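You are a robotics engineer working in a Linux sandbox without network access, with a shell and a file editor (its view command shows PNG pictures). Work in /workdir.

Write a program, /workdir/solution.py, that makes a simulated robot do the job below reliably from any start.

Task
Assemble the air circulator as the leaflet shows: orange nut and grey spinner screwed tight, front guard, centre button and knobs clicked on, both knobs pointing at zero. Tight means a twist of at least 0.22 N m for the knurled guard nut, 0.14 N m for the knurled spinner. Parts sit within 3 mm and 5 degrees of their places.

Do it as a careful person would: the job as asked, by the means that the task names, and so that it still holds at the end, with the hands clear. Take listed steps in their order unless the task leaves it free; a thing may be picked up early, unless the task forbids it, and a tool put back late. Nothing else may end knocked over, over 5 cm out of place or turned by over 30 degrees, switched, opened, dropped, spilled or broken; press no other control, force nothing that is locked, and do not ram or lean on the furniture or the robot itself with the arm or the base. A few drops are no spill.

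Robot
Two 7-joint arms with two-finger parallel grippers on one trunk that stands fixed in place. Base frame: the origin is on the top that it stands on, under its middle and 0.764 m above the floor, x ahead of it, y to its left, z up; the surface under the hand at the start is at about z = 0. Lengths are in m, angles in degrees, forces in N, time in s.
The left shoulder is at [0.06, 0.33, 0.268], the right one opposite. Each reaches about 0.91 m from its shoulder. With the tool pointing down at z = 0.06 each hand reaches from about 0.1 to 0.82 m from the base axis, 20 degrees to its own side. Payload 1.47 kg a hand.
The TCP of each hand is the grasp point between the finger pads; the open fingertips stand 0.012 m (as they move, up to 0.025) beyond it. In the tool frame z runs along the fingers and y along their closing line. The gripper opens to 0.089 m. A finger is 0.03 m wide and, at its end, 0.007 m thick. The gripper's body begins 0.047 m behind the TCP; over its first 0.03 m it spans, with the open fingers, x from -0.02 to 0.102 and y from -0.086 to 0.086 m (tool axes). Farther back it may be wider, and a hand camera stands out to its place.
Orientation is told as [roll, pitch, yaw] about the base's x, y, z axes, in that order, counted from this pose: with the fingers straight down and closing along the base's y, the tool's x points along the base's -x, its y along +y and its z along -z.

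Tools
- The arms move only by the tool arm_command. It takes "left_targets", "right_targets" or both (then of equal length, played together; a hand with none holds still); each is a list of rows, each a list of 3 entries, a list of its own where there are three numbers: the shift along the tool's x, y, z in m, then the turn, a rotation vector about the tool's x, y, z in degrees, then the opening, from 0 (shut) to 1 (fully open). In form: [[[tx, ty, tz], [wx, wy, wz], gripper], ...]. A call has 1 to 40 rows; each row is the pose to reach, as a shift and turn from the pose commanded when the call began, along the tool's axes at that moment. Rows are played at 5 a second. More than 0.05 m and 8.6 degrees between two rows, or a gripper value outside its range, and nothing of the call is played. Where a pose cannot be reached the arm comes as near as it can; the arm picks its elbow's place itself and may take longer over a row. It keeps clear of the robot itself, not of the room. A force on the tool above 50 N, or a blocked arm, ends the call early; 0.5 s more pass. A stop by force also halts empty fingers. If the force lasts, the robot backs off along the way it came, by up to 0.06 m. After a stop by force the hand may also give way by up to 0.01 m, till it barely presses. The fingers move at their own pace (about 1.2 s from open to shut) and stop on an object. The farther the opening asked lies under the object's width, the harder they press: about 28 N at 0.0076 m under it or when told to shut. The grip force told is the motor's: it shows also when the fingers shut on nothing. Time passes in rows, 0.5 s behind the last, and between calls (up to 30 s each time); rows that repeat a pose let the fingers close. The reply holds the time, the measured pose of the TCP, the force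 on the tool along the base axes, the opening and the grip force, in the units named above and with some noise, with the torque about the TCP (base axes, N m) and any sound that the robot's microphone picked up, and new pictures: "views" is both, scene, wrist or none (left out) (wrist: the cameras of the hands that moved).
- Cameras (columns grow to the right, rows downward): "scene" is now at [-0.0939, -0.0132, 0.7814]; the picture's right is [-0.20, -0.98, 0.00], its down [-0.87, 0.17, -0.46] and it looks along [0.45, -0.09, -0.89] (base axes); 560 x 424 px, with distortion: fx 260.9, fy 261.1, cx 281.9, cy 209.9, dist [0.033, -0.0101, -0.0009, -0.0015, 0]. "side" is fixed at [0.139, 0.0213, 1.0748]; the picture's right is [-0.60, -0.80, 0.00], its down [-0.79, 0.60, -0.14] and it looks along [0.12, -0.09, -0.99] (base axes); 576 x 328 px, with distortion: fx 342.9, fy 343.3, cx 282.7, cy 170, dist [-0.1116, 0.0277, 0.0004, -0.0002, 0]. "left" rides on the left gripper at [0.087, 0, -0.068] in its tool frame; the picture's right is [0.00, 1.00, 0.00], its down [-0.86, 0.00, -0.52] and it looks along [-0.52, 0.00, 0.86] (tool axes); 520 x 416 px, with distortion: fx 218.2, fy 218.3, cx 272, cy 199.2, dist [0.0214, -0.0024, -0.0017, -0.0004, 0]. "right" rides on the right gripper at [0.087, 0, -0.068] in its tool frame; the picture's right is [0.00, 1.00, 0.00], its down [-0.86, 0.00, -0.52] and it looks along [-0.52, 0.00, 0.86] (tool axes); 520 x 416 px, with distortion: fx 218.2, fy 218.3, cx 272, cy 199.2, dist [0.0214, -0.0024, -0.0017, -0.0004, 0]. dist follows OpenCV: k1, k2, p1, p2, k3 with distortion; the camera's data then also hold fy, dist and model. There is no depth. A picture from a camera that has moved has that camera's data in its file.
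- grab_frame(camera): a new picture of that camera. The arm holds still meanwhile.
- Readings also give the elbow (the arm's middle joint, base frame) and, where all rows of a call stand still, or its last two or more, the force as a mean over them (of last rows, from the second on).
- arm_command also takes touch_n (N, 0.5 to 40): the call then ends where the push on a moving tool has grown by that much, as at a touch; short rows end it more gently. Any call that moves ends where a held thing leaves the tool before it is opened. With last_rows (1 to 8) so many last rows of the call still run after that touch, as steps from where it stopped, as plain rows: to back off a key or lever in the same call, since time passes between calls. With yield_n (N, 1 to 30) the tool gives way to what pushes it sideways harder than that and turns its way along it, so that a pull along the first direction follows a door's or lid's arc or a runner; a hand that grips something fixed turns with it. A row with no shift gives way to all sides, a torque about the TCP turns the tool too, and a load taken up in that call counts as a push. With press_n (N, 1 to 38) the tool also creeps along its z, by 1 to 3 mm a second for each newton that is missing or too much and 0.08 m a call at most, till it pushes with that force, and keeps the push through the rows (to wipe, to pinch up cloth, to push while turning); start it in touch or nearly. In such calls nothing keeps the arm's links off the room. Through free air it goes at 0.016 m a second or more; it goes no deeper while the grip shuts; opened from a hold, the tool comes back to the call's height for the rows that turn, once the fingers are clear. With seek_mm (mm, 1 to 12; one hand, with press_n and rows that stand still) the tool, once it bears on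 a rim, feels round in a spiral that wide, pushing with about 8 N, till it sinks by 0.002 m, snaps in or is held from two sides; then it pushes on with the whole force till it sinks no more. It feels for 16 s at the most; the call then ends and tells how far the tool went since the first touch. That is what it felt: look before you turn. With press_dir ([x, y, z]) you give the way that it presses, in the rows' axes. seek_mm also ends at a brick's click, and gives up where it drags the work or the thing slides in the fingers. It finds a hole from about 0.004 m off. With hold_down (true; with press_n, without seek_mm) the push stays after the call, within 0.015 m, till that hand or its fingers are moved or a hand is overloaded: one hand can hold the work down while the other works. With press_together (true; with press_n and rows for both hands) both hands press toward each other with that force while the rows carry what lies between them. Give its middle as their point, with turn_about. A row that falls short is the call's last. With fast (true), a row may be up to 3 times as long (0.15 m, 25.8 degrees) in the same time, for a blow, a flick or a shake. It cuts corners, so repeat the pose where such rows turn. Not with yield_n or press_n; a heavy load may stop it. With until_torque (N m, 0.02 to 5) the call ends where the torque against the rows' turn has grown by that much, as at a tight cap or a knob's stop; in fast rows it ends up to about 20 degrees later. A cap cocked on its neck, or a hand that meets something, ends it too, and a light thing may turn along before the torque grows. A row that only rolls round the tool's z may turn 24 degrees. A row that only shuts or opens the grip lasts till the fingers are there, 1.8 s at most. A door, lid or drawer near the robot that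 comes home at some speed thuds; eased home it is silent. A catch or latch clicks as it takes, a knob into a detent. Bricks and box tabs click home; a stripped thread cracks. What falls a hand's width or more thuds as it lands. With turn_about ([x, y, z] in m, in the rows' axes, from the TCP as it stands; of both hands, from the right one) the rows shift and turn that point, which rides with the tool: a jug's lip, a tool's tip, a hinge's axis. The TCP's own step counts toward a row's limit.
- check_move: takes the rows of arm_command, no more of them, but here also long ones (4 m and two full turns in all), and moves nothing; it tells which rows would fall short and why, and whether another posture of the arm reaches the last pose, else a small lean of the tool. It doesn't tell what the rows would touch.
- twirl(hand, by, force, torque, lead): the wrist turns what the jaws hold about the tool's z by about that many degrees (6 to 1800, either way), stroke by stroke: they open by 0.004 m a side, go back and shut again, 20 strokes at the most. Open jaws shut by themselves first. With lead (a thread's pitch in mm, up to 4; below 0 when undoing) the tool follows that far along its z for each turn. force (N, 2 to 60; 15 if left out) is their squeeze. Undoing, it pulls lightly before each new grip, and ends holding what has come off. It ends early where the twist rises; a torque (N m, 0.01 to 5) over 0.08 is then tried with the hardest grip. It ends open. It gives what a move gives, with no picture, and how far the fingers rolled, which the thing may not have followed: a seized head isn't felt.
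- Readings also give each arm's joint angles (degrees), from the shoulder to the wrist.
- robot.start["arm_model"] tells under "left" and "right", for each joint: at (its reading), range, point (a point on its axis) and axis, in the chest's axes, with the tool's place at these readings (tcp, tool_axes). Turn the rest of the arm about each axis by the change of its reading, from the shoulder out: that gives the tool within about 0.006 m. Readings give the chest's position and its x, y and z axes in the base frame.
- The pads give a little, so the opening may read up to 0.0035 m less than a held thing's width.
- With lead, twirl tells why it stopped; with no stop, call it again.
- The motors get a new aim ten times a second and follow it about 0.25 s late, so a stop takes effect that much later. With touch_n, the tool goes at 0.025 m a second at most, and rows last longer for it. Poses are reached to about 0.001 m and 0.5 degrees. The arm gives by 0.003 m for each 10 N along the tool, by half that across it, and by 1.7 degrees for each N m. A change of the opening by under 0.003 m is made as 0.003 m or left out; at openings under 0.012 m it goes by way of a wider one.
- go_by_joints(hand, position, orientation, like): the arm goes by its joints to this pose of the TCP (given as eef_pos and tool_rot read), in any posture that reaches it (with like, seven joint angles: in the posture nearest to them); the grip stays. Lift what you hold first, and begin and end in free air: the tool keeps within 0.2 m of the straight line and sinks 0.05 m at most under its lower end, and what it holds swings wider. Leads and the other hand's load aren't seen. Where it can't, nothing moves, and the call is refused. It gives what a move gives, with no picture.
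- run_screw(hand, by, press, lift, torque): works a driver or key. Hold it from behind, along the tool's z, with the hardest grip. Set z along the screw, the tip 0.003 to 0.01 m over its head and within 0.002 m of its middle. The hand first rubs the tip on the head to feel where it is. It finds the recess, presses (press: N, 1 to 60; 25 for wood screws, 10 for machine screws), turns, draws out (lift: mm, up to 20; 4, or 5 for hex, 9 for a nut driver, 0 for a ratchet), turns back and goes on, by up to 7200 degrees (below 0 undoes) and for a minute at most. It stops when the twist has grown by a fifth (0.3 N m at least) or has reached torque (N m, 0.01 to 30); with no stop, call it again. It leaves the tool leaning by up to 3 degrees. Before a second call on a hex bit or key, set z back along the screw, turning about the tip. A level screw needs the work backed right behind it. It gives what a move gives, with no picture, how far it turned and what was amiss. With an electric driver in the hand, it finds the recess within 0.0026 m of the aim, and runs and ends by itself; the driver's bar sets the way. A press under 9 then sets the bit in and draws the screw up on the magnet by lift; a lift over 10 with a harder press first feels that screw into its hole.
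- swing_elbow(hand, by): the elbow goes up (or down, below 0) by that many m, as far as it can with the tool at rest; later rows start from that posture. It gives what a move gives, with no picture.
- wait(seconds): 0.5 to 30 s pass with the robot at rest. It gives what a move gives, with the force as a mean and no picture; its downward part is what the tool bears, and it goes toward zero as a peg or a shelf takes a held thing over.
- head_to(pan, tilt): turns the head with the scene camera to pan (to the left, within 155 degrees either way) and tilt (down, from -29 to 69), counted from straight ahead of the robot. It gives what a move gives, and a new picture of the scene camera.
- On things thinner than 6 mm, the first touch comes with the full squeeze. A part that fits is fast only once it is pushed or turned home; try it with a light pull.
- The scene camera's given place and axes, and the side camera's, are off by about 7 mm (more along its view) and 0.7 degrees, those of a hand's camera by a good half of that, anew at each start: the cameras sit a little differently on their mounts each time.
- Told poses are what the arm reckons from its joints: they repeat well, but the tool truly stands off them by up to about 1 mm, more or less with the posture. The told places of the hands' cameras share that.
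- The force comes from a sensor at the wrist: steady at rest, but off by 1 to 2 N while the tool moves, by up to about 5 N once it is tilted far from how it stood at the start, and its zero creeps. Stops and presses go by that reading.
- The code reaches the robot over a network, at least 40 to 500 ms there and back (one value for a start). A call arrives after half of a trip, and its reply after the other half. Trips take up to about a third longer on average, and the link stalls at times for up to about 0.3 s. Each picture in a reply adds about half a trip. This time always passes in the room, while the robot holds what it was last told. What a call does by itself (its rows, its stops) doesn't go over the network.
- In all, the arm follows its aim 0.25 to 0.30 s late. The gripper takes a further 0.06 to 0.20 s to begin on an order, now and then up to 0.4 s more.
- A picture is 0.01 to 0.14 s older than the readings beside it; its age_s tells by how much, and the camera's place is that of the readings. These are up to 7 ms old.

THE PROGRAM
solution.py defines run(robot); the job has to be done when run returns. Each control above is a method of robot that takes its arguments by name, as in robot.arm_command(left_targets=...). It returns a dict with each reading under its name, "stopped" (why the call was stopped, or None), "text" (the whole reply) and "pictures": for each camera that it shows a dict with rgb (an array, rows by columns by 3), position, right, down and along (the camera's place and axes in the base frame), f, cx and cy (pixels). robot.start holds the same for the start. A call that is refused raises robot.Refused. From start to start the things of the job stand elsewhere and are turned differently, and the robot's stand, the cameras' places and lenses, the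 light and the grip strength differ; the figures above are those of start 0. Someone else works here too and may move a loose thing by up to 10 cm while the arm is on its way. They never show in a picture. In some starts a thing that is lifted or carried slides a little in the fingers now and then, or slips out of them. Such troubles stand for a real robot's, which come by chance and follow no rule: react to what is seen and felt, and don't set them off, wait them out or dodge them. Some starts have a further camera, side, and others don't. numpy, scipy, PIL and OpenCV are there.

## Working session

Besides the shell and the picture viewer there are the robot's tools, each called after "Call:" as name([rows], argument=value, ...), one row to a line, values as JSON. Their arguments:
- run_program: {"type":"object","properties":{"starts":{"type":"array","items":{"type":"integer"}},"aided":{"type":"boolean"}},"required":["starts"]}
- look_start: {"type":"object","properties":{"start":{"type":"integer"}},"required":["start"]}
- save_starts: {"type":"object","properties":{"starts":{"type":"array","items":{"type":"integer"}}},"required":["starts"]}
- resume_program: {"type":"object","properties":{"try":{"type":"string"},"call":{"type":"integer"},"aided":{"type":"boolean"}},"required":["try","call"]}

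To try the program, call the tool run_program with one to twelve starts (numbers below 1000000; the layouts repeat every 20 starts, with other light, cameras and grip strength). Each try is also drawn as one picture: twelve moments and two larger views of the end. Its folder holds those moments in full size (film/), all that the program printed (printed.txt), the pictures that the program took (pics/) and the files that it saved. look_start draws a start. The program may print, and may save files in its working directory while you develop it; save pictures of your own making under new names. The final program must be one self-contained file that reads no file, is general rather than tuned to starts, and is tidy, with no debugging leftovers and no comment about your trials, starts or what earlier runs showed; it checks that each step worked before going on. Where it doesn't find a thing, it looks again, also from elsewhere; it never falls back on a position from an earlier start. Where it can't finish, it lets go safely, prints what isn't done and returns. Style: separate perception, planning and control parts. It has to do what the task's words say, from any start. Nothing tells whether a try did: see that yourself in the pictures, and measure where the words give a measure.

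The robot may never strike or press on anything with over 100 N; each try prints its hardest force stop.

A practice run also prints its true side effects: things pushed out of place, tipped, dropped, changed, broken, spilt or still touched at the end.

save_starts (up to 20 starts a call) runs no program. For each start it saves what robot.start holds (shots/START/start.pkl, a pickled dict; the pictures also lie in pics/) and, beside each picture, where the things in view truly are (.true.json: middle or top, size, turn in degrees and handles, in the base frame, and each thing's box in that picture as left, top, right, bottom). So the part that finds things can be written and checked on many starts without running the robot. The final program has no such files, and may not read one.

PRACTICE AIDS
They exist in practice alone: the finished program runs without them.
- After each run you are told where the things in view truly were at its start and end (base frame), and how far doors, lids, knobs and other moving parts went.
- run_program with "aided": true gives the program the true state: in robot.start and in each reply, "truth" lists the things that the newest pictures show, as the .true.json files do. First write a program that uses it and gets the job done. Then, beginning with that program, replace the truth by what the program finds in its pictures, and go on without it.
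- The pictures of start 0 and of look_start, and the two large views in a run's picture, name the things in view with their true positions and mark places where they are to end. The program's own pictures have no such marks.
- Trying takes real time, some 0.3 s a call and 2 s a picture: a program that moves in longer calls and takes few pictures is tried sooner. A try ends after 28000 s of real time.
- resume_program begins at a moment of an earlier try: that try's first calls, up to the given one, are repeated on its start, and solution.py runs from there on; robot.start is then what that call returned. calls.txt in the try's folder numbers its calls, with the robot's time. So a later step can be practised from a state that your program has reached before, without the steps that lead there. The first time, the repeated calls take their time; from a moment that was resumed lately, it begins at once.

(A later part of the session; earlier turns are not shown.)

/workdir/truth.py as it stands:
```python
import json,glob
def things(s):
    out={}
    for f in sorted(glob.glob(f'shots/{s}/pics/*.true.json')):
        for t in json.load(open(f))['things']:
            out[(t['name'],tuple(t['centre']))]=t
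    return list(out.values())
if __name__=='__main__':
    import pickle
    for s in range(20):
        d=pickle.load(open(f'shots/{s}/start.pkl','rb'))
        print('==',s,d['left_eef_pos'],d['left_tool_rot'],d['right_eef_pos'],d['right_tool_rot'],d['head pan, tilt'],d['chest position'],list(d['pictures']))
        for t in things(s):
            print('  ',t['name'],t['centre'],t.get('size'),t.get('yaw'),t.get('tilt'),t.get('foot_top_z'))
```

```bash
cd /workdir && cat dev/lib.py dev/ctl1.py dev/t_plan.py dev/collect.py; cat tl.sh
```

```text
import pickle,glob,sys,time,json,os
for _f in sorted(glob.glob('/workdir/src/*.py')): exec(compile(open(_f).read(),_f,'exec'))
sys.path.insert(0,'/workdir/dev'); from crop import grid as tile
np.set_printoptions(precision=2,suppress=True,linewidth=200)
def load(f,mount=np.zeros(6)):
    d=pickle.load(open(f,'rb')); v=View(d,mount); v.d=d
    if d.get('hand'):
        for b in gripper_blocks(d['gap']):
            if b[0][1]<0 and b[1][0]>-0.1: v.hide(d['tcp']+block_points(b)@d['axes'].T)
    return v
KEY={'stand':'motor','knob':'knob','rear guard':'rear fan','guard nut':'nut','rotor':'rotor','spinner':'spinner','front guard':'front fan','centre button':'button'}
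def truths(v,part):
    out=[]
    for t in v.d['truth']:
        if KEY[part.name] in t['name']:
            y=t['yaw']+90; c=np.array(t['centre'])
            if part.name=='stand': c=c+0.038*unit(y)
            if part.name=='rotor': c=c+about_z(y)@[0.0031,0.0037,0]
            out.append(Place(at_height(c,t['foot_top_z'][0]),y))
    return sorted(out,key=lambda p:np.linalg.norm(p.position-v.d['tcp']))
def show(v,outs,place,scale=3,pad=12,size=380):
    im=cv2.resize(np.ascontiguousarray((v.picture['rgb']*(0.5+0.5*v.clear[...,None])).astype(np.uint8)[:,:,::-1]),None,fx=scale,fy=scale,interpolation=cv2.INTER_CUBIC); allp=[]
    for o in outs:
        _,px,_=contour(v,o,place); allp.append(px); e=trace(v,o,place,1.5)
        for u in (px+.5)*scale-.5: cv2.circle(im,tuple(np.round(u).astype(int)),2,(0,0,255),-1)
        for u in (e[1]+.5)*scale-.5: cv2.circle(im,tuple(np.round(u).astype(int)),2,(0,255,0),-1)
    a=np.vstack(allp); c=(a.max(0)+a.min(0))/2*scale; h=((a.max(0)-a.min(0)).max()/2+pad)*scale
    s=size/(2*h); return cv2.warpAffine(im,np.array([[s,0,size/2-s*c[0]],[0,s,size/2-s*c[1]]]),(size,size))
ALL=(STAND,KNOB,REAR_GUARD,NUT,ROTOR,SPINNER,FRONT_GUARD,BUTTON)
import pickle
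class Hand:
    FULL = 0.089
    def __init__(self, robot, side):
        self.robot, self.side = robot, side
        self.arm = Arm(robot.start, side)
        self.reading = robot.start
        self.opening = self.FULL
    def call(self, tool, **arguments):
        self.reading = getattr(self.robot, tool)(**arguments)
        return self.reading
    def read(self, name): return np.array(self.reading[f"{self.side}_{name}"])
    @property
    def position(self): return self.read("eef_pos")
    @property
    def axes(self): return Rotation.from_euler("xyz", self.read("tool_rot"), degrees=True).as_matrix() @ FINGERS_DOWN
    @property
    def pose(self):
        x = self.axes[:, 0]
        return Pose(self.position, bearing(x), float(np.degrees(np.arcsin(-x[2]))))
    def row(self, pose):
        turn = Rotation.from_matrix(self.axes.T @ pose.axes).as_rotvec(degrees=True)
        return [(self.axes.T @ (pose.position - self.position)).tolist(), turn.tolist(), self.opening / self.FULL]
    def play(self, rows, **options):
        return self.call("arm_command", **{f"{self.side}_targets": rows}, **options)
    def path(self, goal, step=0.04):
        arm, now = self.arm, self.pose
        ends = np.array([[arm.azimuth(p.position), arm.radius(p.position), p.position[2], arm.roll(p), p.lean] for p in (now, goal)])
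        def between(s):
            az, r, z, roll, lean = ends[0] + s * (ends[1] - ends[0])
            return Pose(arm.base + r * unit(az) + z * UP, az + roll, lean)
        d = ends[1] - ends[0]
        length = np.linalg.norm([np.radians(d[0]) * ends[:, 1].max(), d[1], d[2]])
        n = int(np.ceil(max(length / step, np.hypot(d[0] + d[3], d[4]) / 7.0, 1)))
        return [between(k / n) for k in range(1, n + 1)]
    def move(self, goal, **kw):
        poses = self.path(goal)
        for k in range(0, len(poses), 20):
            r = self.play([self.row(p) for p in poses[k:k + 20]], **kw)
            if r['stopped']: print('stopped', r['stopped'])
        e = goal.position - self.position
        if np.linalg.norm(e) > 0.003: print('short', self.side, np.round(e, 4), [l for l in r['text'].split('\n') if 'short' in l or 'reach' in l])
    def jump(self, goal):
        q, ok = self.arm.solve([goal])
        self.call('go_by_joints', hand=self.side, position=goal.position.tolist(), orientation=Rotation.from_matrix(goal.axes @ FINGERS_DOWN).as_euler('xyz', degrees=True).tolist(), like=q[0].tolist())
    def travel(self, goal):
        poses = self.path(goal)
        hops = int(np.ceil(len(poses) / 7))
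        for k in range(1, hops + 1):
            pose = poses[round(k * len(poses) / hops) - 1]
            try: self.jump(pose)
            except self.robot.Refused as e:
                print('refused', self.side, pose, e); self.move(pose)
    def parking(self):
        az = 80 * np.sign(self.arm.base[1])
        return Pose(self.arm.base + 0.36 * unit(az) + 0.42 * UP, az)
    def shot(self, tag, cam=None):
        rep = self.robot.grab_frame(camera=cam or self.side)
        d = dict(rep['pictures'][cam or self.side]); d['hand'] = None if cam else self.side
        d['tcp'] = self.position; d['axes'] = self.axes; d['gap'] = float(self.read('finger_gap')); d['truth'] = rep.get('truth'); d['q'] = self.read('joint angles')
        pickle.dump(d, open(f'{tag}.pkl', 'wb')); return d
exec(open('dev/lib.py').read())
from truth import things
def scene_of(s):
    T=things(s); sc=Scene(); g=lambda k:[t for t in T if k in t['name']]
    b=g('kit board')[0]; sc.board=Area(Place(at_height(b['centre'],BOARD_TOP),b['yaw']+90),np.array([0.17,0.38]))
    t=g('motor')[0]; sc.stand=Place(at_height(np.array(t['centre'])+0.038*unit(t['yaw']+90),BOARD_TOP),t['yaw']+90)
    kn=sorted(g('knob'),key=lambda t:-t['centre'][1])
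    nominal={'knob':(-.09,-.29),'front guard':(.065,-.27),'centre button':(-.09,-.2),'spinner':(-.085,-.125),'guard nut':(.01,-.125)}
    for i,it in enumerate(sc.items):
        c=kn[i:i+1] if i<2 else g(KEY[it.part.name])
        it.place=Place(at_height(c[0]['centre'],BOARD_TOP),c[0]['yaw']+90) if c else Place(sc.board.place.to_base(np.r_[nominal[it.part.name],0]))
    return sc
def fmt(p,it,goal):
    a=p.arm; return f"{it.part.name[:3]}:{a.side[0]}{p.grip.lean:+.0f}/{a.roll(p.grip.pose(it.place.position,p.pick_heading)):.0f},{a.roll(p.grip.pose(goal,p.put_heading)):.0f}/{p.cost:.1f}".replace('+0','')
if __name__=='__main__':
  for s in map(int,sys.argv[1:]) if len(sys.argv)>1 else range(20):
    st=pickle.load(open(f'shots/{s}/start.pkl','rb')); sc=scene_of(s); P=Planner([Arm(st,'left'),Arm(st,'right')],sc); out=[]; t0=time.time()
    def prepare(it):
        for k in range(2):
            p=P.mounting(it)
            if p is not None and p.cost<2.5: return p
            r=P.relocation(it)
            if r is None: out.append('NO-RELOC'); return p
            if p is not None and r[0]>p.cost-0.7: return p
            out.append('['+fmt(r[1],it,r[2])+str(np.round(sc.board.place.to_local(r[2])[:2]*1e3).astype(int))+']')
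            it.place=Place(r[2],it.place.yaw+r[1].put_heading-r[1].pick_heading)
        return P.mounting(it)
    for it in sc.items:
        if it.part is REAR_GUARD:
            for later in sc.items[3:]: prepare(later)
        p=prepare(it); out.append('NONE '+it.part.name if p is None else fmt(p,it,sc.target(it,0))); it.mounted=True
    print(s,'%.0fs'%(time.time()-t0),' '.join(out),flush=True)
def run(robot):
    np.set_printoptions(precision=3,suppress=True,linewidth=200)
    H={s:Hand(robot,s) for s in ('left','right')}
    for s in ('right','left'):
        h=H[s]; h.reading=robot.wait(seconds=0.5)
        h.move(h.pose.at(0.42)); h.travel(h.parking())
    h=H['left']; h.call('head_to',pan=0,tilt=62)
    T=h.shot('scene','scene')['truth']
    def of(n): return [np.array(t['centre']) for t in T if n in t['name']]
    st=of('motor stand')[0]
    parts=[('knob%d'%i,p) for i,p in enumerate(of('knob'))]+[(n,of(k)[0]) for n,k in (('rear','rear fan'),('rotor','rotor'),('nut','nut'),('spinner','spinner'),('front','front fan'),('button','button'))]
    for s in ('left','right'):
        h=H[s]; a=h.arm; h.reading=robot.wait(seconds=0.5)
        az=a.azimuth(st)
        h.travel(Pose(at_height(st,0.42),az)); h.travel(Pose(at_height(st,0.3),az))
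        for k,(roll,z) in enumerate([(-60,0.3),(-130,0.2),(-45,0.2),(45,0.2),(130,0.2),(60,0.3)]):
            g=Pose(at_height(st,z),az+roll)
            h.move(g); h.shot(f'stand_{s}_{k}')
        for n,p in parts:
            if (p[1]>0)!=(s=='left'): continue
            az=a.azimuth(p); roll=np.random.default_rng(int(abs(p[0]*1e5))).uniform(-70,70)
            big=n in('rear','front')
            g=Pose(at_height(p-(0.03 if big else 0.07)*unit(az+roll),0.2 if big or level_distance(p,st)<0.2 else 0.15),az+roll)
            for lean in (0,10,20,30):
                g=replace(g,lean=lean)
                if a.solve([g])[1][0] and a.radius(g.position)>0.15: break
            else: g=Pose(at_height(p,0.2),az)
            h.move(h.pose.at(0.24)); h.travel(g.at(0.24)); h.move(g); h.shot(f'{n}_{s}_look')
            g=Pose(at_height(p,0.13 if big else 0.10),az if a.radius(p)<0.2 else (bearing(p-st) if abs(wrap(bearing(p-st)-az))<130 else az+90*np.sign(wrap(bearing(p-st)-az))),14 if a.radius(p)<0.2 else 0)
            if level_distance(p,st)<0.17: g=g.at(0.13)
            h.move(h.pose.at(0.24)); h.travel(g.at(0.24)); h.move(g); h.shot(f'{n}_{s}_hover')
        h.move(h.pose.at(0.42)); h.travel(h.parking())
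        print(s,h.read('joint angles'),h.reading['clock'])
D=$(ls -d runs/* | sort | tail -1); cut -c1-${1:-260} $D/printed.txt
```

View /workdir/start0/pics/000_scene.png

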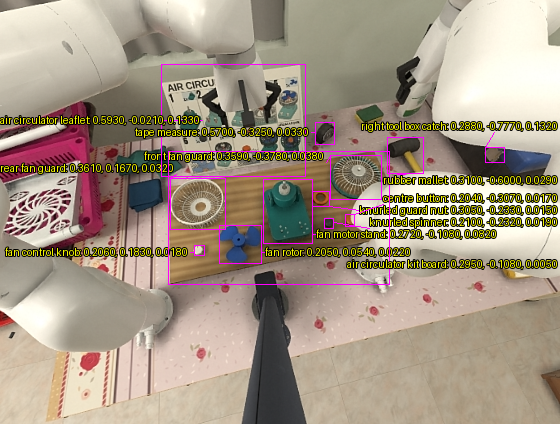

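```bash
cd /workdir && cat ctl0.py; cat truth.py; ls runs; ls v | tail -30; ls data/20; cat dev/crop.py
```

```text
import numpy as np, pickle
from scipy.spatial.transform import Rotation as Rot
from kin import *
np.set_printoptions(precision=4,suppress=True,linewidth=200)
def wrap(a): return (a+180)%360-180
def tip(g):
    s=(g/2-0.009)/0.055
    return 0.012+0.055*np.sqrt(1-s*s)-0.04204
class Link:
    def __init__(s,robot):
        s.r=robot; s.st=dict(robot.start); s.truth={}; s.note(robot.start)
    def note(s,rep):
        for t in rep.get('truth') or []: s.truth.setdefault(t['name'],[]).append(t)
    def __call__(s,name,**kw):
        rep=getattr(s.r,name)(**kw); s.st.update(rep); s.note(rep)
        extra=[l for l in rep['text'].split('\n') if not l.startswith(('clock','left_','right_','chest','head pan','left joints','right joints','taken','truth'))]
        if extra or rep['stopped']: print('   !',name,[e.replace('the commanded pose','cp')[:150] for e in extra])
        return rep
    def true(s,name,cam='scene'):
        rep=s('grab_frame',camera=cam)
        return [(t['centre'],t['yaw'],t['tilt'],t['foot_top_z']) for t in rep['truth'] if name in t['name']]
class Hand:
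    def __init__(s,L,h,start=None):
        s.L=L; s.h=h; s.sg=1 if h=='left' else -1
        s.K=Kin(start or L.r.start,h); s.sync(); s.g=L.st[h+'_finger_gap']/0.089
        if L.st[h+'_finger_force']>5: s.g=0.
        s.g=min(1.,s.g)
    def __getitem__(s,k): return s.L.st[s.h+'_'+k]
    def meas(s): return np.array(s['eef_pos']),rpy(*s['tool_rot'])
    def sync(s): s.p,s.R=s.meas()
    def show(s,tag=''): print(tag,s.h,'t',s.L.st['clock'],s['eef_pos'],s['tool_rot'],'F',s['contact_force'],'M',s['moment'],'gap',s['finger_gap'],s['finger_force'],'q',np.round(s['joint angles']).astype(int))
    def az(s,p): return np.degrees(np.arctan2(p[1]-0.33*s.sg,p[0]-0.06))
    def posture(s,p,R,flip=0):
        az=s.az(p); p=np.array(p,float)
        if flip: q=s.K.ik(p,R,[s.sg*(-az+25*flip),-30,-15*flip*s.sg,155,165*flip*s.sg,-50,0],4)
        else: q=s.K.ik(p,R,[-s.sg*az,0,0,110,0,70,0])
        q[6]=wrap(q[6]); return q
    def go(s,p,yaw,flip=0,R=None):
        R=rpy(0,0,yaw) if R is None else R
        q=s.posture(p,R,flip)
        q0=np.array(s['joint angles'])
        if q0[5]*q[5]<0:
            for t in (1/3,2/3):
                qm=q0+(q-q0)*t; pm,Rm=s.K.fk(qm)[:2]
                s.L('go_by_joints',hand=s.h,position=[float(x) for x in pm],orientation=[float(x) for x in Rot.from_matrix(Rm@R0.T).as_euler('xyz',degrees=True)],like=[float(x) for x in qm]); s.show('hop')
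        o=Rot.from_matrix(R@R0.T).as_euler('xyz',degrees=True)
        r=s.L('go_by_joints',hand=s.h,position=[float(x) for x in p],orientation=[float(x) for x in o],like=[float(x) for x in q])
        s.p,s.R=np.array(p,float),R
        if np.linalg.norm(s.meas()[0]-s.p)>0.002: s.sync()
        return r
    def rows(s,p=None,R=None,g=None,step=0.04,ang=8.,hold=0):
        p=s.p if p is None else np.array(p,float); R=s.R if R is None else (rpy(0,0,R) if np.isscalar(R) else R)
        if g is not None: s.g=float(np.clip(g/0.089,0,1))
        d=s.R.T@(p-s.p); w=Rot.from_matrix(s.R.T@R).as_rotvec(degrees=True)
        n=int(max(1,np.ceil(np.linalg.norm(d)/step-1e-6),np.ceil(np.linalg.norm(w)/ang-1e-6)))
        return [[list(map(float,d*min(k,n)/n)),list(map(float,w*min(k,n)/n)),s.g] for k in range(1,n+1+hold)],p,R
    def move(s,p=None,R=None,g=None,step=0.04,ang=8.,hold=0,**kw):
        rows,p,R=s.rows(p,R,g,step,ang,hold)
        r=s.L('arm_command',**{s.h+'_targets':rows},**kw)
        s.p,s.R=p,R
        if r['stopped'] or 'press_n' in kw or 'yield_n' in kw: s.sync()
        return r
    def up(s,dz,**kw): return s.move(s.p+[0,0,dz],**kw)
    def grip(s,g,**kw): return s.move(g=g,**kw)
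    def shot(s,tag,cam=None):
        rep=s.move(hold=0) if cam is None else None
        rep=s.L('grab_frame',camera=cam or s.h)
        d=dict(rep['pictures'][cam or s.h]); d['st']={k:v for k,v in s.L.st.items() if k not in('pictures','text')}; d['hand']=s.h
        pickle.dump(d,open(f'{tag}.pkl','wb')); return d
def near(L,name,p,cam):
    T=L.true(name,cam)
    t=min(T,key=lambda t:np.linalg.norm(np.array(t[0][:2])-p[:2])); return np.array(t[0]),t[1],t[2],t[3]
def pick(L,h,name,p,yaw,z,g,flip=0,off=(0,0),lift=0.18):
    off=np.array(off)
    h.go([p[0]+off[0],p[1]+off[1],0.24],yaw,flip=flip)
    for zz in (z+0.10,z+0.035,z+0.03):
        t=near(L,name,np.array(p),h.h); p=t[0]
        h.move([*(p[:2]+off),zz],g=g,hold=1)
    t=near(L,name,np.array(p),h.h); print(t)
    h.move([*(p[:2]+off),z],step=0.01); h.show('down')
    h.grip(0); h.show('grip'); h.up(lift); h.show('up')
    t2=near(L,name,np.array(p),h.h); print(t2)
    return t2[1]
import json,glob
def things(s):
    out={}
    for f in sorted(glob.glob(f'shots/{s}/pics/*.true.json')):
        for t in json.load(open(f))['things']:
            out[(t['name'],tuple(t['centre']))]=t
    return list(out.values())
if __name__=='__main__':
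    import pickle
    for s in range(20):
        d=pickle.load(open(f'shots/{s}/start.pkl','rb'))
        print('==',s,d['left_eef_pos'],d['left_tool_rot'],d['right_eef_pos'],d['right_tool_rot'],d['head pan, tilt'],d['chest position'],list(d['pictures']))
        for t in things(s):
            print('  ',t['name'],t['centre'],t.get('size'),t.get('yaw'),t.get('tilt'),t.get('foot_top_z'))
002_start12
003_start12
004_start12
005_start12
006_start12
007_start12
008_start12
009_start12
010_start12
011_start5
012_start5
013_start5
014_start5
015_start5
016_start5
017_start5
018_start5
019_start5
020_start5
021_start5
022_start5
023_start5
024_start5
025_start5
026_start12
027_start20
027_start23
028_start20
028_start26
028_start28
028_start31
028_start36
028_start38
028_start42
028_start50
a.png
b.png
m.png
m2.png
sc0.png
sc1.png
button_right_hover.pkl
button_right_look.pkl
front_right_hover.pkl
front_right_look.pkl
knob0_left_hover.pkl
knob0_left_look.pkl
knob1_right_hover.pkl
knob1_right_look.pkl
nut_right_hover.pkl
nut_right_look.pkl
rear_left_hover.pkl
rear_left_look.pkl
rotor_left_hover.pkl
rotor_left_look.pkl
scene.pkl
spinner_right_hover.pkl
spinner_right_look.pkl
stand_left_0.pkl
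stand_left_1.pkl
stand_left_2.pkl
stand_left_3.pkl
stand_left_4.pkl
stand_left_5.pkl
stand_right_0.pkl
stand_right_1.pkl
stand_right_2.pkl
stand_right_3.pkl
stand_right_4.pkl
stand_right_5.pkl
import sys,pickle,cv2,numpy as np
sys.path.insert(0,'/workdir')
from geo import V
def crop(f,P,half,size=380):
    v=V(f); uv=v.proj(np.array(P,float)); r=half*v.d['f']/((np.array(P)-v.p)@v.R[:,2])*1.1
    s=size/(2*r); M=np.array([[s,0,size/2-s*uv[0]],[0,s,size/2-s*uv[1]]])
    im=cv2.warpAffine(v.rgb[:,:,::-1],M,(size,size),flags=cv2.INTER_CUBIC)
    cv2.putText(im,f.split('data/')[-1][:-4],(3,14),0,0.5,(0,255,255),1); return im
def grid(ims,cols,out):
    while len(ims)%cols: ims.append(np.zeros_like(ims[0]))
    cv2.imwrite(out,np.vstack([np.hstack(ims[k:k+cols]) for k in range(0,len(ims),cols)]))
if __name__=='__main__':
    import glob
    ims=[]
    for s in ('23','26'):
      for n,k,h in (('knob1','knob',.022),('spinner','spinner',.024),('button','button',.028),('nut','nut',.034),('rotor','rotor',.04)):
        f=glob.glob(f'data/{s}/{n}_*_hover.pkl')[0]; d=pickle.load(open(f,'rb'))
        c=min([t['centre'] for t in d['truth'] if k in t['name']],key=lambda c:np.linalg.norm(c-d['tcp']))
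        ims.append(crop(f,c,h))
    for f,z,h in (('26/stand_right_1',.03,.11),('26/stand_left_3',.03,.11),('26/stand_left_2',.12,.055),('26/rear_left_look',.04,.1),('26/front_right_hover',.04,.11)):
        f=f'data/{f}.pkl'; d=pickle.load(open(f,'rb')); k='rear fan' if 'rear' in f else 'front fan' if 'front' in f else 'motor'
        c=[t['centre'] for t in d['truth'] if k in t['name']][0]
        ims.append(crop(f,[c[0]+(0.038 if z>.1 else 0),c[1],z],h))
    grid(ims,5,'v/a.png')
```

```bash
cd /workdir && for r in 013 014 015 016 017 018; do d=$(ls -d runs/${r}_*); echo "=== $d"; ls $d | tr '\n' ' '; echo; cut -c1-210 $d/printed.txt | head -45; done 2>/dev/null | head -190
```

```text
=== runs/013_start5
calls.txt film film.png n30.pkl n31.pkl n32.pkl pics printed.txt solution.py 
   ! twirl ['fingers rolled: 360.0', 'strokes: 3']
twirl right t 212.2 [0.3603, 0.0413, 0.1288] [0.0, 0.4, 140.3] F [-0.5, 0.1, -0.5] M [0.0, -0.08, 0.02] gap 0.0647 0.2 q [ 36   9  15 124  -4  48  94]
[([0.361, 0.042, 0.11], -39.0, 0, [0.104, 0.116])] [([0.322, 0.042, 0.082], -90.0, 0, [0.009, 0.155])] [([0.36, 0.043, 0.122], -85.0, 0, [0.099, 0.145])]
dict_keys(['stopped', 'text', 'clock', 'left_eef_pos', 'left_tool_rot', 'left_contact_force', 'left_mean force', 'left_moment', 'left_finger_gap', 'left_finger_force', 'left_joint angles', 'left_elbow', 'right_
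   ! twirl ['fingers rolled: 360.0', 'strokes: 3']
twirl right t 242.5 [0.3603, 0.0412, 0.1285] [0.1, 0.4, 139.9] F [-0.4, -0.1, -0.2] M [0.02, -0.07, 0.01] gap 0.0647 0.1 q [ 36   9  16 124  -4  48  94]
[([0.361, 0.042, 0.109], -39.0, 0, [0.103, 0.115])] [([0.323, 0.042, 0.082], -91.0, 0, [0.009, 0.155])] [([0.36, 0.042, 0.122], -86.0, 0, [0.099, 0.145])]
dict_keys(['stopped', 'text', 'clock', 'left_eef_pos', 'left_tool_rot', 'left_contact_force', 'left_mean force', 'left_moment', 'left_finger_gap', 'left_finger_force', 'left_joint angles', 'left_elbow', 'right_
   ! twirl ['fingers rolled: 265.0', 'strokes: 4', 'stopped: the twist at the wrist rose to the torque asked for']
twirl right t 278.9 [0.3607, 0.0413, 0.1274] [1.0, -0.3, -138.7] F [-0.3, 0.1, -0.7] M [-0.01, -0.06, 0.0] gap 0.0647 0.0 q [ 28  10  24 123  -6  48  15]
[([0.36, 0.042, 0.108], 42.0, 0, [0.102, 0.114])] [([0.322, 0.045, 0.082], -95.0, 0, [0.009, 0.155])] [([0.36, 0.042, 0.122], -90.0, 0, [0.099, 0.145])]
dict_keys(['stopped', 'text', 'clock', 'left_eef_pos', 'left_tool_rot', 'left_contact_force', 'left_mean force', 'left_moment', 'left_finger_gap', 'left_finger_force', 'left_joint angles', 'left_elbow', 'right_
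=== runs/014_start5
calls.txt film film.png pics printed.txt r0.pkl r1.pkl r_held.pkl r_over.pkl r_over2.pkl r_touch.pkl solution.py 
(array([0.256, 0.204, 0.022]), -90.0, 0, [0.009, 0.035])
down left t 299.7 [0.2569, 0.2081, 0.0528] [0.1, -0.1, -179.9] F [0.6, -0.2, -0.1] M [0.03, 0.09, 0.0] gap 0.0599 0.1 q [ 31 -27   0 176   1  31  31]
grip left t 301.1 [0.257, 0.2081, 0.0529] [0.1, -0.1, -179.9] F [0.6, 0.1, 0.5] M [0.0, 0.08, 0.0] gap 0.04 28.0 q [ 31 -27   0 176   1  31  31]
up left t 302.7 [0.2568, 0.2079, 0.222] [0.1, -0.1, -179.9] F [0.3, -0.3, -0.5] M [0.05, 0.04, -0.01] gap 0.04 28.2 q [ 32 -51   0 158   0  73  32]
(array([0.255, 0.204, 0.192]), -90.0, 0, [0.179, 0.205])
(array([0.255, 0.204, 0.191]), -90.0, 0, [0.178, 0.205])
(array([0.359, 0.038, 0.174]), -90.0, 0, [0.161, 0.187])
   ! arm_command ["stopped in row 5 (left hand): the force on the tool changed by as much as was asked; cp now lies on the row's line, as far along as the tool got"]
touch left t 309.9 [0.3601, 0.0412, 0.1965] [0.1, -0.1, -179.9] F [0.5, 0.1, -0.2] M [-0.02, 0.07, 0.0] gap 0.04 28.1 q [ 33  -8  10 131   2  57  42]
(array([0.359, 0.038, 0.166]), -90.0, 1, [0.152, 0.181])
=== runs/015_start5
calls.txt film film.png pics printed.txt r_done.pkl r_press.pkl r_seek.pkl s_held.pkl s_over.pkl s_touch.pkl solution.py 
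   ! arm_command ['the left tool went since the first touch: [-0.0057, -0.0078, -0.0005]']
seek left t 329.8 [0.3538, 0.0337, 0.1613] [0.3, 0.5, -179.4] F [0.8, -0.3, 8.0] M [0.03, 0.1, -0.01] gap 0.04 27.7 q [ 33  -6  12 135   1  50  45]
(array([0.353, 0.03 , 0.131]), -90.0, 1, [0.117, 0.145])
press left t 332.6 [0.3538, 0.0337, 0.1613] [0.3, 0.5, -179.3] F [0.5, 0.1, 10.0] M [0.04, 0.13, -0.01] gap 0.04 27.7 q [ 33  -6  12 135   1  50  45]
(array([0.353, 0.03 , 0.131]), -90.0, 1, [0.117, 0.145])
turn left t 336.0 [0.3538, 0.0334, 0.1613] [-0.1, 0.2, -160.4] F [3.4, -1.3, 6.6] M [0.09, 0.01, -0.03] gap 0.04 27.8 q [ 32  -5  13 134   1  51  64]
(array([0.354, 0.03 , 0.131]), -71.0, 0, [0.118, 0.144])
(array([0.354, 0.03 , 0.131]), -71.0, 0, [0.118, 0.144])
(array([ 0.26 , -0.08 ,  0.019]), -90.0, 0, [0.009, 0.029])
down right t 352.6 [0.2637, -0.0763, 0.0451] [0.0, 1.6, -139.9] F [0.5, 1.0, 11.0] M [0.37, -0.56, 0.02] gap 0.0549 0.2 q [ 48  -6   4 160   0  24  11]
grip right t 354.0 [0.2634, -0.076, 0.0463] [0.0, 1.3, -140.0] F [0.9, 0.1, 13.7] M [0.2, -0.28, 0.01] gap 0.0277 28.4 q [ 48  -6   4 160   0  25  11]
   ! arm_command ['stopped in row 3 (right hand): the held thing left the tool; cp is now the measured one']
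up right t 355.1 [0.2595, -0.0799, 0.1102] [0.2, 0.2, -139.9] F [-0.3, -0.2, -0.3] M [0.03, -0.05, 0.01] gap 0.0 20.6 q [ 48 -18   4 157   1  41  10]
(array([ 0.257, -0.084,  0.019]), -83.0, 0, [0.009, 0.029])
(array([ 0.257, -0.084,  0.019]), -83.0, 0, [0.009, 0.029])
   ! arm_command ["stopped in row 13 (right hand): the force on the tool changed by as much as was asked; cp now lies on the row's line, as far along as the tool got"]
touch right t 363.0 [0.3609, 0.0421, 0.1686] [0.3, 0.1, -139.9] F [-0.5, -0.5, 0.8] M [0.05, -0.05, 0.02] gap 0.0 20.9 q [ 46   5   6 121  -1  54  12]
(array([ 0.257, -0.084,  0.019]), -83.0, 0, [0.009, 0.029])
=== runs/016_start5
calls.txt film film.png pics printed.txt r_done.pkl r_press.pkl s_held.pkl s_over.pkl s_touch.pkl solution.py 
   ! arm_command ["stopped in row 3 (left hand): the force on the tool changed by as much as was asked; cp now lies on the row's line, as far along as the tool got"]
touch left t 312.1 [0.36, 0.0411, 0.1963] [0.1, -0.1, -179.9] F [0.8, -0.2, -0.2] M [0.02, 0.11, 0.0] gap 0.04 27.9 q [ 33  -8  10 131   2  57  42]
(array([0.358, 0.038, 0.166]), -90.0, 2, [0.15, 0.181])
   ! arm_command ["stopped in row 6 (left hand): the force on the tool changed by as much as was asked; cp now lies on the row's line, as far along as the tool got"]
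touch left t 313.9 [0.3601, 0.0414, 0.1852] [0.1, -0.1, -179.9] F [0.1, -0.3, -0.4] M [0.06, 0.08, 0.0] gap 0.04 27.8 q [ 33  -7  10 132   2  55  43]
(array([0.358, 0.038, 0.155]), -90.0, 2, [0.139, 0.17])
   ! arm_command ["stopped in row 3 (left hand): the force on the tool changed by as much as was asked; cp now lies on the row's line, as far along as the tool got"]
touch left t 315.2 [0.3601, 0.0416, 0.1806] [0.1, -0.1, -179.9] F [-0.1, -0.3, -0.5] M [0.02, 0.07, 0.0] gap 0.04 28.3 q [ 33  -7  10 133   2  54  43]
(array([0.358, 0.038, 0.15 ]), -90.0, 2, [0.135, 0.166])
   ! arm_command ["stopped in row 3 (left hand): the force on the tool changed by as much as was asked; cp now lies on the row's line, as far along as the tool got"]
touch left t 316.4 [0.3601, 0.0417, 0.1794] [0.1, -0.1, -179.9] F [-0.2, 0.3, -0.4] M [-0.03, 0.08, -0.01] gap 0.04 28.3 q [ 33  -7  10 133   2  54  43]
(array([0.358, 0.038, 0.149]), -90.0, 2, [0.133, 0.164])
   ! arm_command ["stopped in row 2 (left hand): the force on the tool changed by as much as was asked; cp now lies on the row's line, as far along as the tool got"]
touch left t 317.6 [0.36, 0.0417, 0.1785] [0.1, -0.1, -179.9] F [0.1, 0.2, -0.5] M [-0.01, 0.09, -0.01] gap 0.04 27.8 q [ 33  -7  10 133   2  54  43]
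(array([0.358, 0.038, 0.148]), -90.0, 2, [0.133, 0.164])
press left t 319.5 [0.3598, 0.0419, 0.1685] [0.1, -0.2, -179.9] F [-2.7, 0.9, 1.1] M [-0.01, 0.15, 0.0] gap 0.04 27.7 q [ 33  -6  10 134   2  52  43]
(array([0.358, 0.038, 0.138]), -90.0, 2, [0.122, 0.154])
(array([0.358, 0.038, 0.131]), -92.0, 0, [0.118, 0.144]) [([0.322, 0.045, 0.082], -95.0, 0, [0.009, 0.155])]
(array([ 0.259, -0.083,  0.019]), -90.0, 0, [0.009, 0.029])
down right t 336.9 [0.2588, -0.0825, 0.0392] [0.1, 0.0, 139.8] F [0.2, 0.1, 0.1] M [0.01, 0.02, 0.01] gap 0.0549 0.2 q [ 46  -5   6 160   1  25  91]
grip right t 338.3 [0.2592, -0.0826, 0.0391] [0.1, 0.0, 139.8] F [0.3, 0.2, 0.1] M [0.0, 0.02, 0.01] gap 0.0297 27.9 q [ 46  -5   6 160   1  25  91]
up right t 339.9 [0.2585, -0.083, 0.2186] [0.1, 0.0, 139.9] F [0.0, 0.2, -0.4] M [-0.03, 0.0, 0.0] gap 0.0297 27.9 q [ 47 -30   4 146   2  64  90]
(array([ 0.26 , -0.083,  0.199]), -91.0, 0, [0.189, 0.209])
(array([0.362, 0.042, 0.18 ]), -91.0, 0, [0.17, 0.19])
   ! arm_command ["stopped in row 8 (right hand): the force on the tool changed by as much as was asked; cp now lies on the row's line, as far along as the tool got"]
touch right t 348.2 [0.3608, 0.0418, 0.1834] [0.2, 0.0, 139.8] F [-0.5, -0.4, -0.5] M [0.0, -0.02, 0.02] gap 0.0297 27.9 q [ 45   4   6 119  -1  56  92]
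(array([0.362, 0.042, 0.164]), -91.0, 0, [0.154, 0.174])
press right t 351.1 [0.3607, 0.0422, 0.1835] [0.2, 0.0, 139.8] F [-2.4, -2.3, 4.7] M [-0.07, 0.05, 0.01] gap 0.0297 27.7 q [ 45   4   6 119  -1  56  92]
(array([0.361, 0.042, 0.163]), -91.0, 0, [0.153, 0.174])
=== runs/017_start5
calls.txt film film.png pics printed.txt s0.pkl s1.pkl solution.py 
yield right t 353.6 [0.3597, 0.0413, 0.1792] [0.0, 0.0, 139.9] F [-1.0, -0.5, 7.6] M [-0.14, 0.09, 0.02] gap 0.0297 27.7 q [ 45   4   6 120  -1  56  92]
(array([0.361, 0.042, 0.159]), -91.0, 0, [0.149, 0.169]) [([0.322, 0.045, 0.082], -95.0, 0, [0.009, 0.155])]
yield right t 356.2 [0.3597, 0.0413, 0.1792] [-0.1, 0.0, 139.9] F [-1.2, -0.5, 7.5] M [-0.15, 0.05, 0.03] gap 0.0297 27.7 q [ 45   4   6 120  -1  56  92]
(array([0.361, 0.042, 0.159]), -91.0, 0, [0.149, 0.169]) [([0.322, 0.045, 0.082], -95.0, 0, [0.009, 0.155])]
   ! twirl ['fingers rolled: 360.0', 'strokes: 3']
twirl right t 385.4 [0.3601, 0.0408, 0.178] [0.0, -0.3, 140.1] F [-0.5, -0.3, -0.7] M [0.03, -0.07, 0.01] gap 0.0448 0.1 q [ 39   5  13 120  -1  55  92]
[([0.361, 0.042, 0.158], -91.0, 0, [0.148, 0.168])] [([0.322, 0.045, 0.082], -95.0, 0, [0.009, 0.155])] [([0.358, 0.038, 0.131], -92.0, 0, [0.118, 0.144])]
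   ! twirl ['fingers rolled: 360.0', 'strokes: 3']
twirl right t 416.3 [0.36, 0.0407, 0.1769] [-0.5, 0.1, 140.0] F [-0.2, -0.1, -0.6] M [0.01, -0.04, 0.01] gap 0.0448 0.1 q [ 35   4  17 121  -2  54  92]
[([0.36, 0.042, 0.157], -91.0, 0, [0.147, 0.167])] [([0.322, 0.045, 0.082], -95.0, 0, [0.009, 0.155])] [([0.358, 0.038, 0.131], -92.0, 0, [0.118, 0.144])]
=== runs/018_start5
calls.txt film film.png pics printed.txt s_done.pkl s_tight.pkl solution.py 
   ! twirl ['fingers rolled: 360.0', 'strokes: 3']
twirl right t 447.2 [0.36, 0.0406, 0.1762] [-1.0, 0.4, 140.0] F [-0.5, -0.1, -0.4] M [0.01, -0.09, 0.01] gap 0.0448 0.0 q [ 32   4  19 122  -2  54  93]
[([0.36, 0.042, 0.156], -91.0, 0, [0.146, 0.166])] [([0.322, 0.045, 0.082], -95.0, 0, [0.009, 0.155])] [([0.358, 0.038, 0.131], -92.0, 0, [0.118, 0.144])]
   ! twirl ['fingers rolled: 313.0', 'strokes: 4', 'stopped: the twist at the wrist rose to the torque asked for']
twirl right t 485.5 [0.3603, 0.0409, 0.175] [0.1, 1.0, -155.9] F [-0.6, -0.1, -0.9] M [0.03, -0.11, 0.0] gap 0.0448 0.0 q [ 29   4  23 121  -3  54  29]
[([0.361, 0.041, 0.154], -88.0, 0, [0.144, 0.164])] [([0.322, 0.045, 0.082], -95.0, 0, [0.009, 0.155])] [([0.358, 0.038, 0.131], -92.0, 0, [0.118, 0.144])]
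grip right t 488.2 [0.3603, 0.0409, 0.1751] [0.1, 1.0, -155.9] F [-0.6, -0.3, -0.6] M [0.05, -0.09, 0.0] gap 0.0297 27.5 q [ 29   4  23 121  -3  54  29]
twist right t 489.6 [0.3603, 0.0409, 0.1751] [0.1, 1.0, -157.5] F [-0.4, -0.2, -0.9] M [-0.01, -0.09, 0.22] gap 0.0297 28.1 q [ 29   4  23 121  -3  54  31]
[([0.361, 0.041, 0.154], -90.0, 0, [0.144, 0.164])] [([0.322, 0.045, 0.082], -95.0, 0, [0.009, 0.155])]
```

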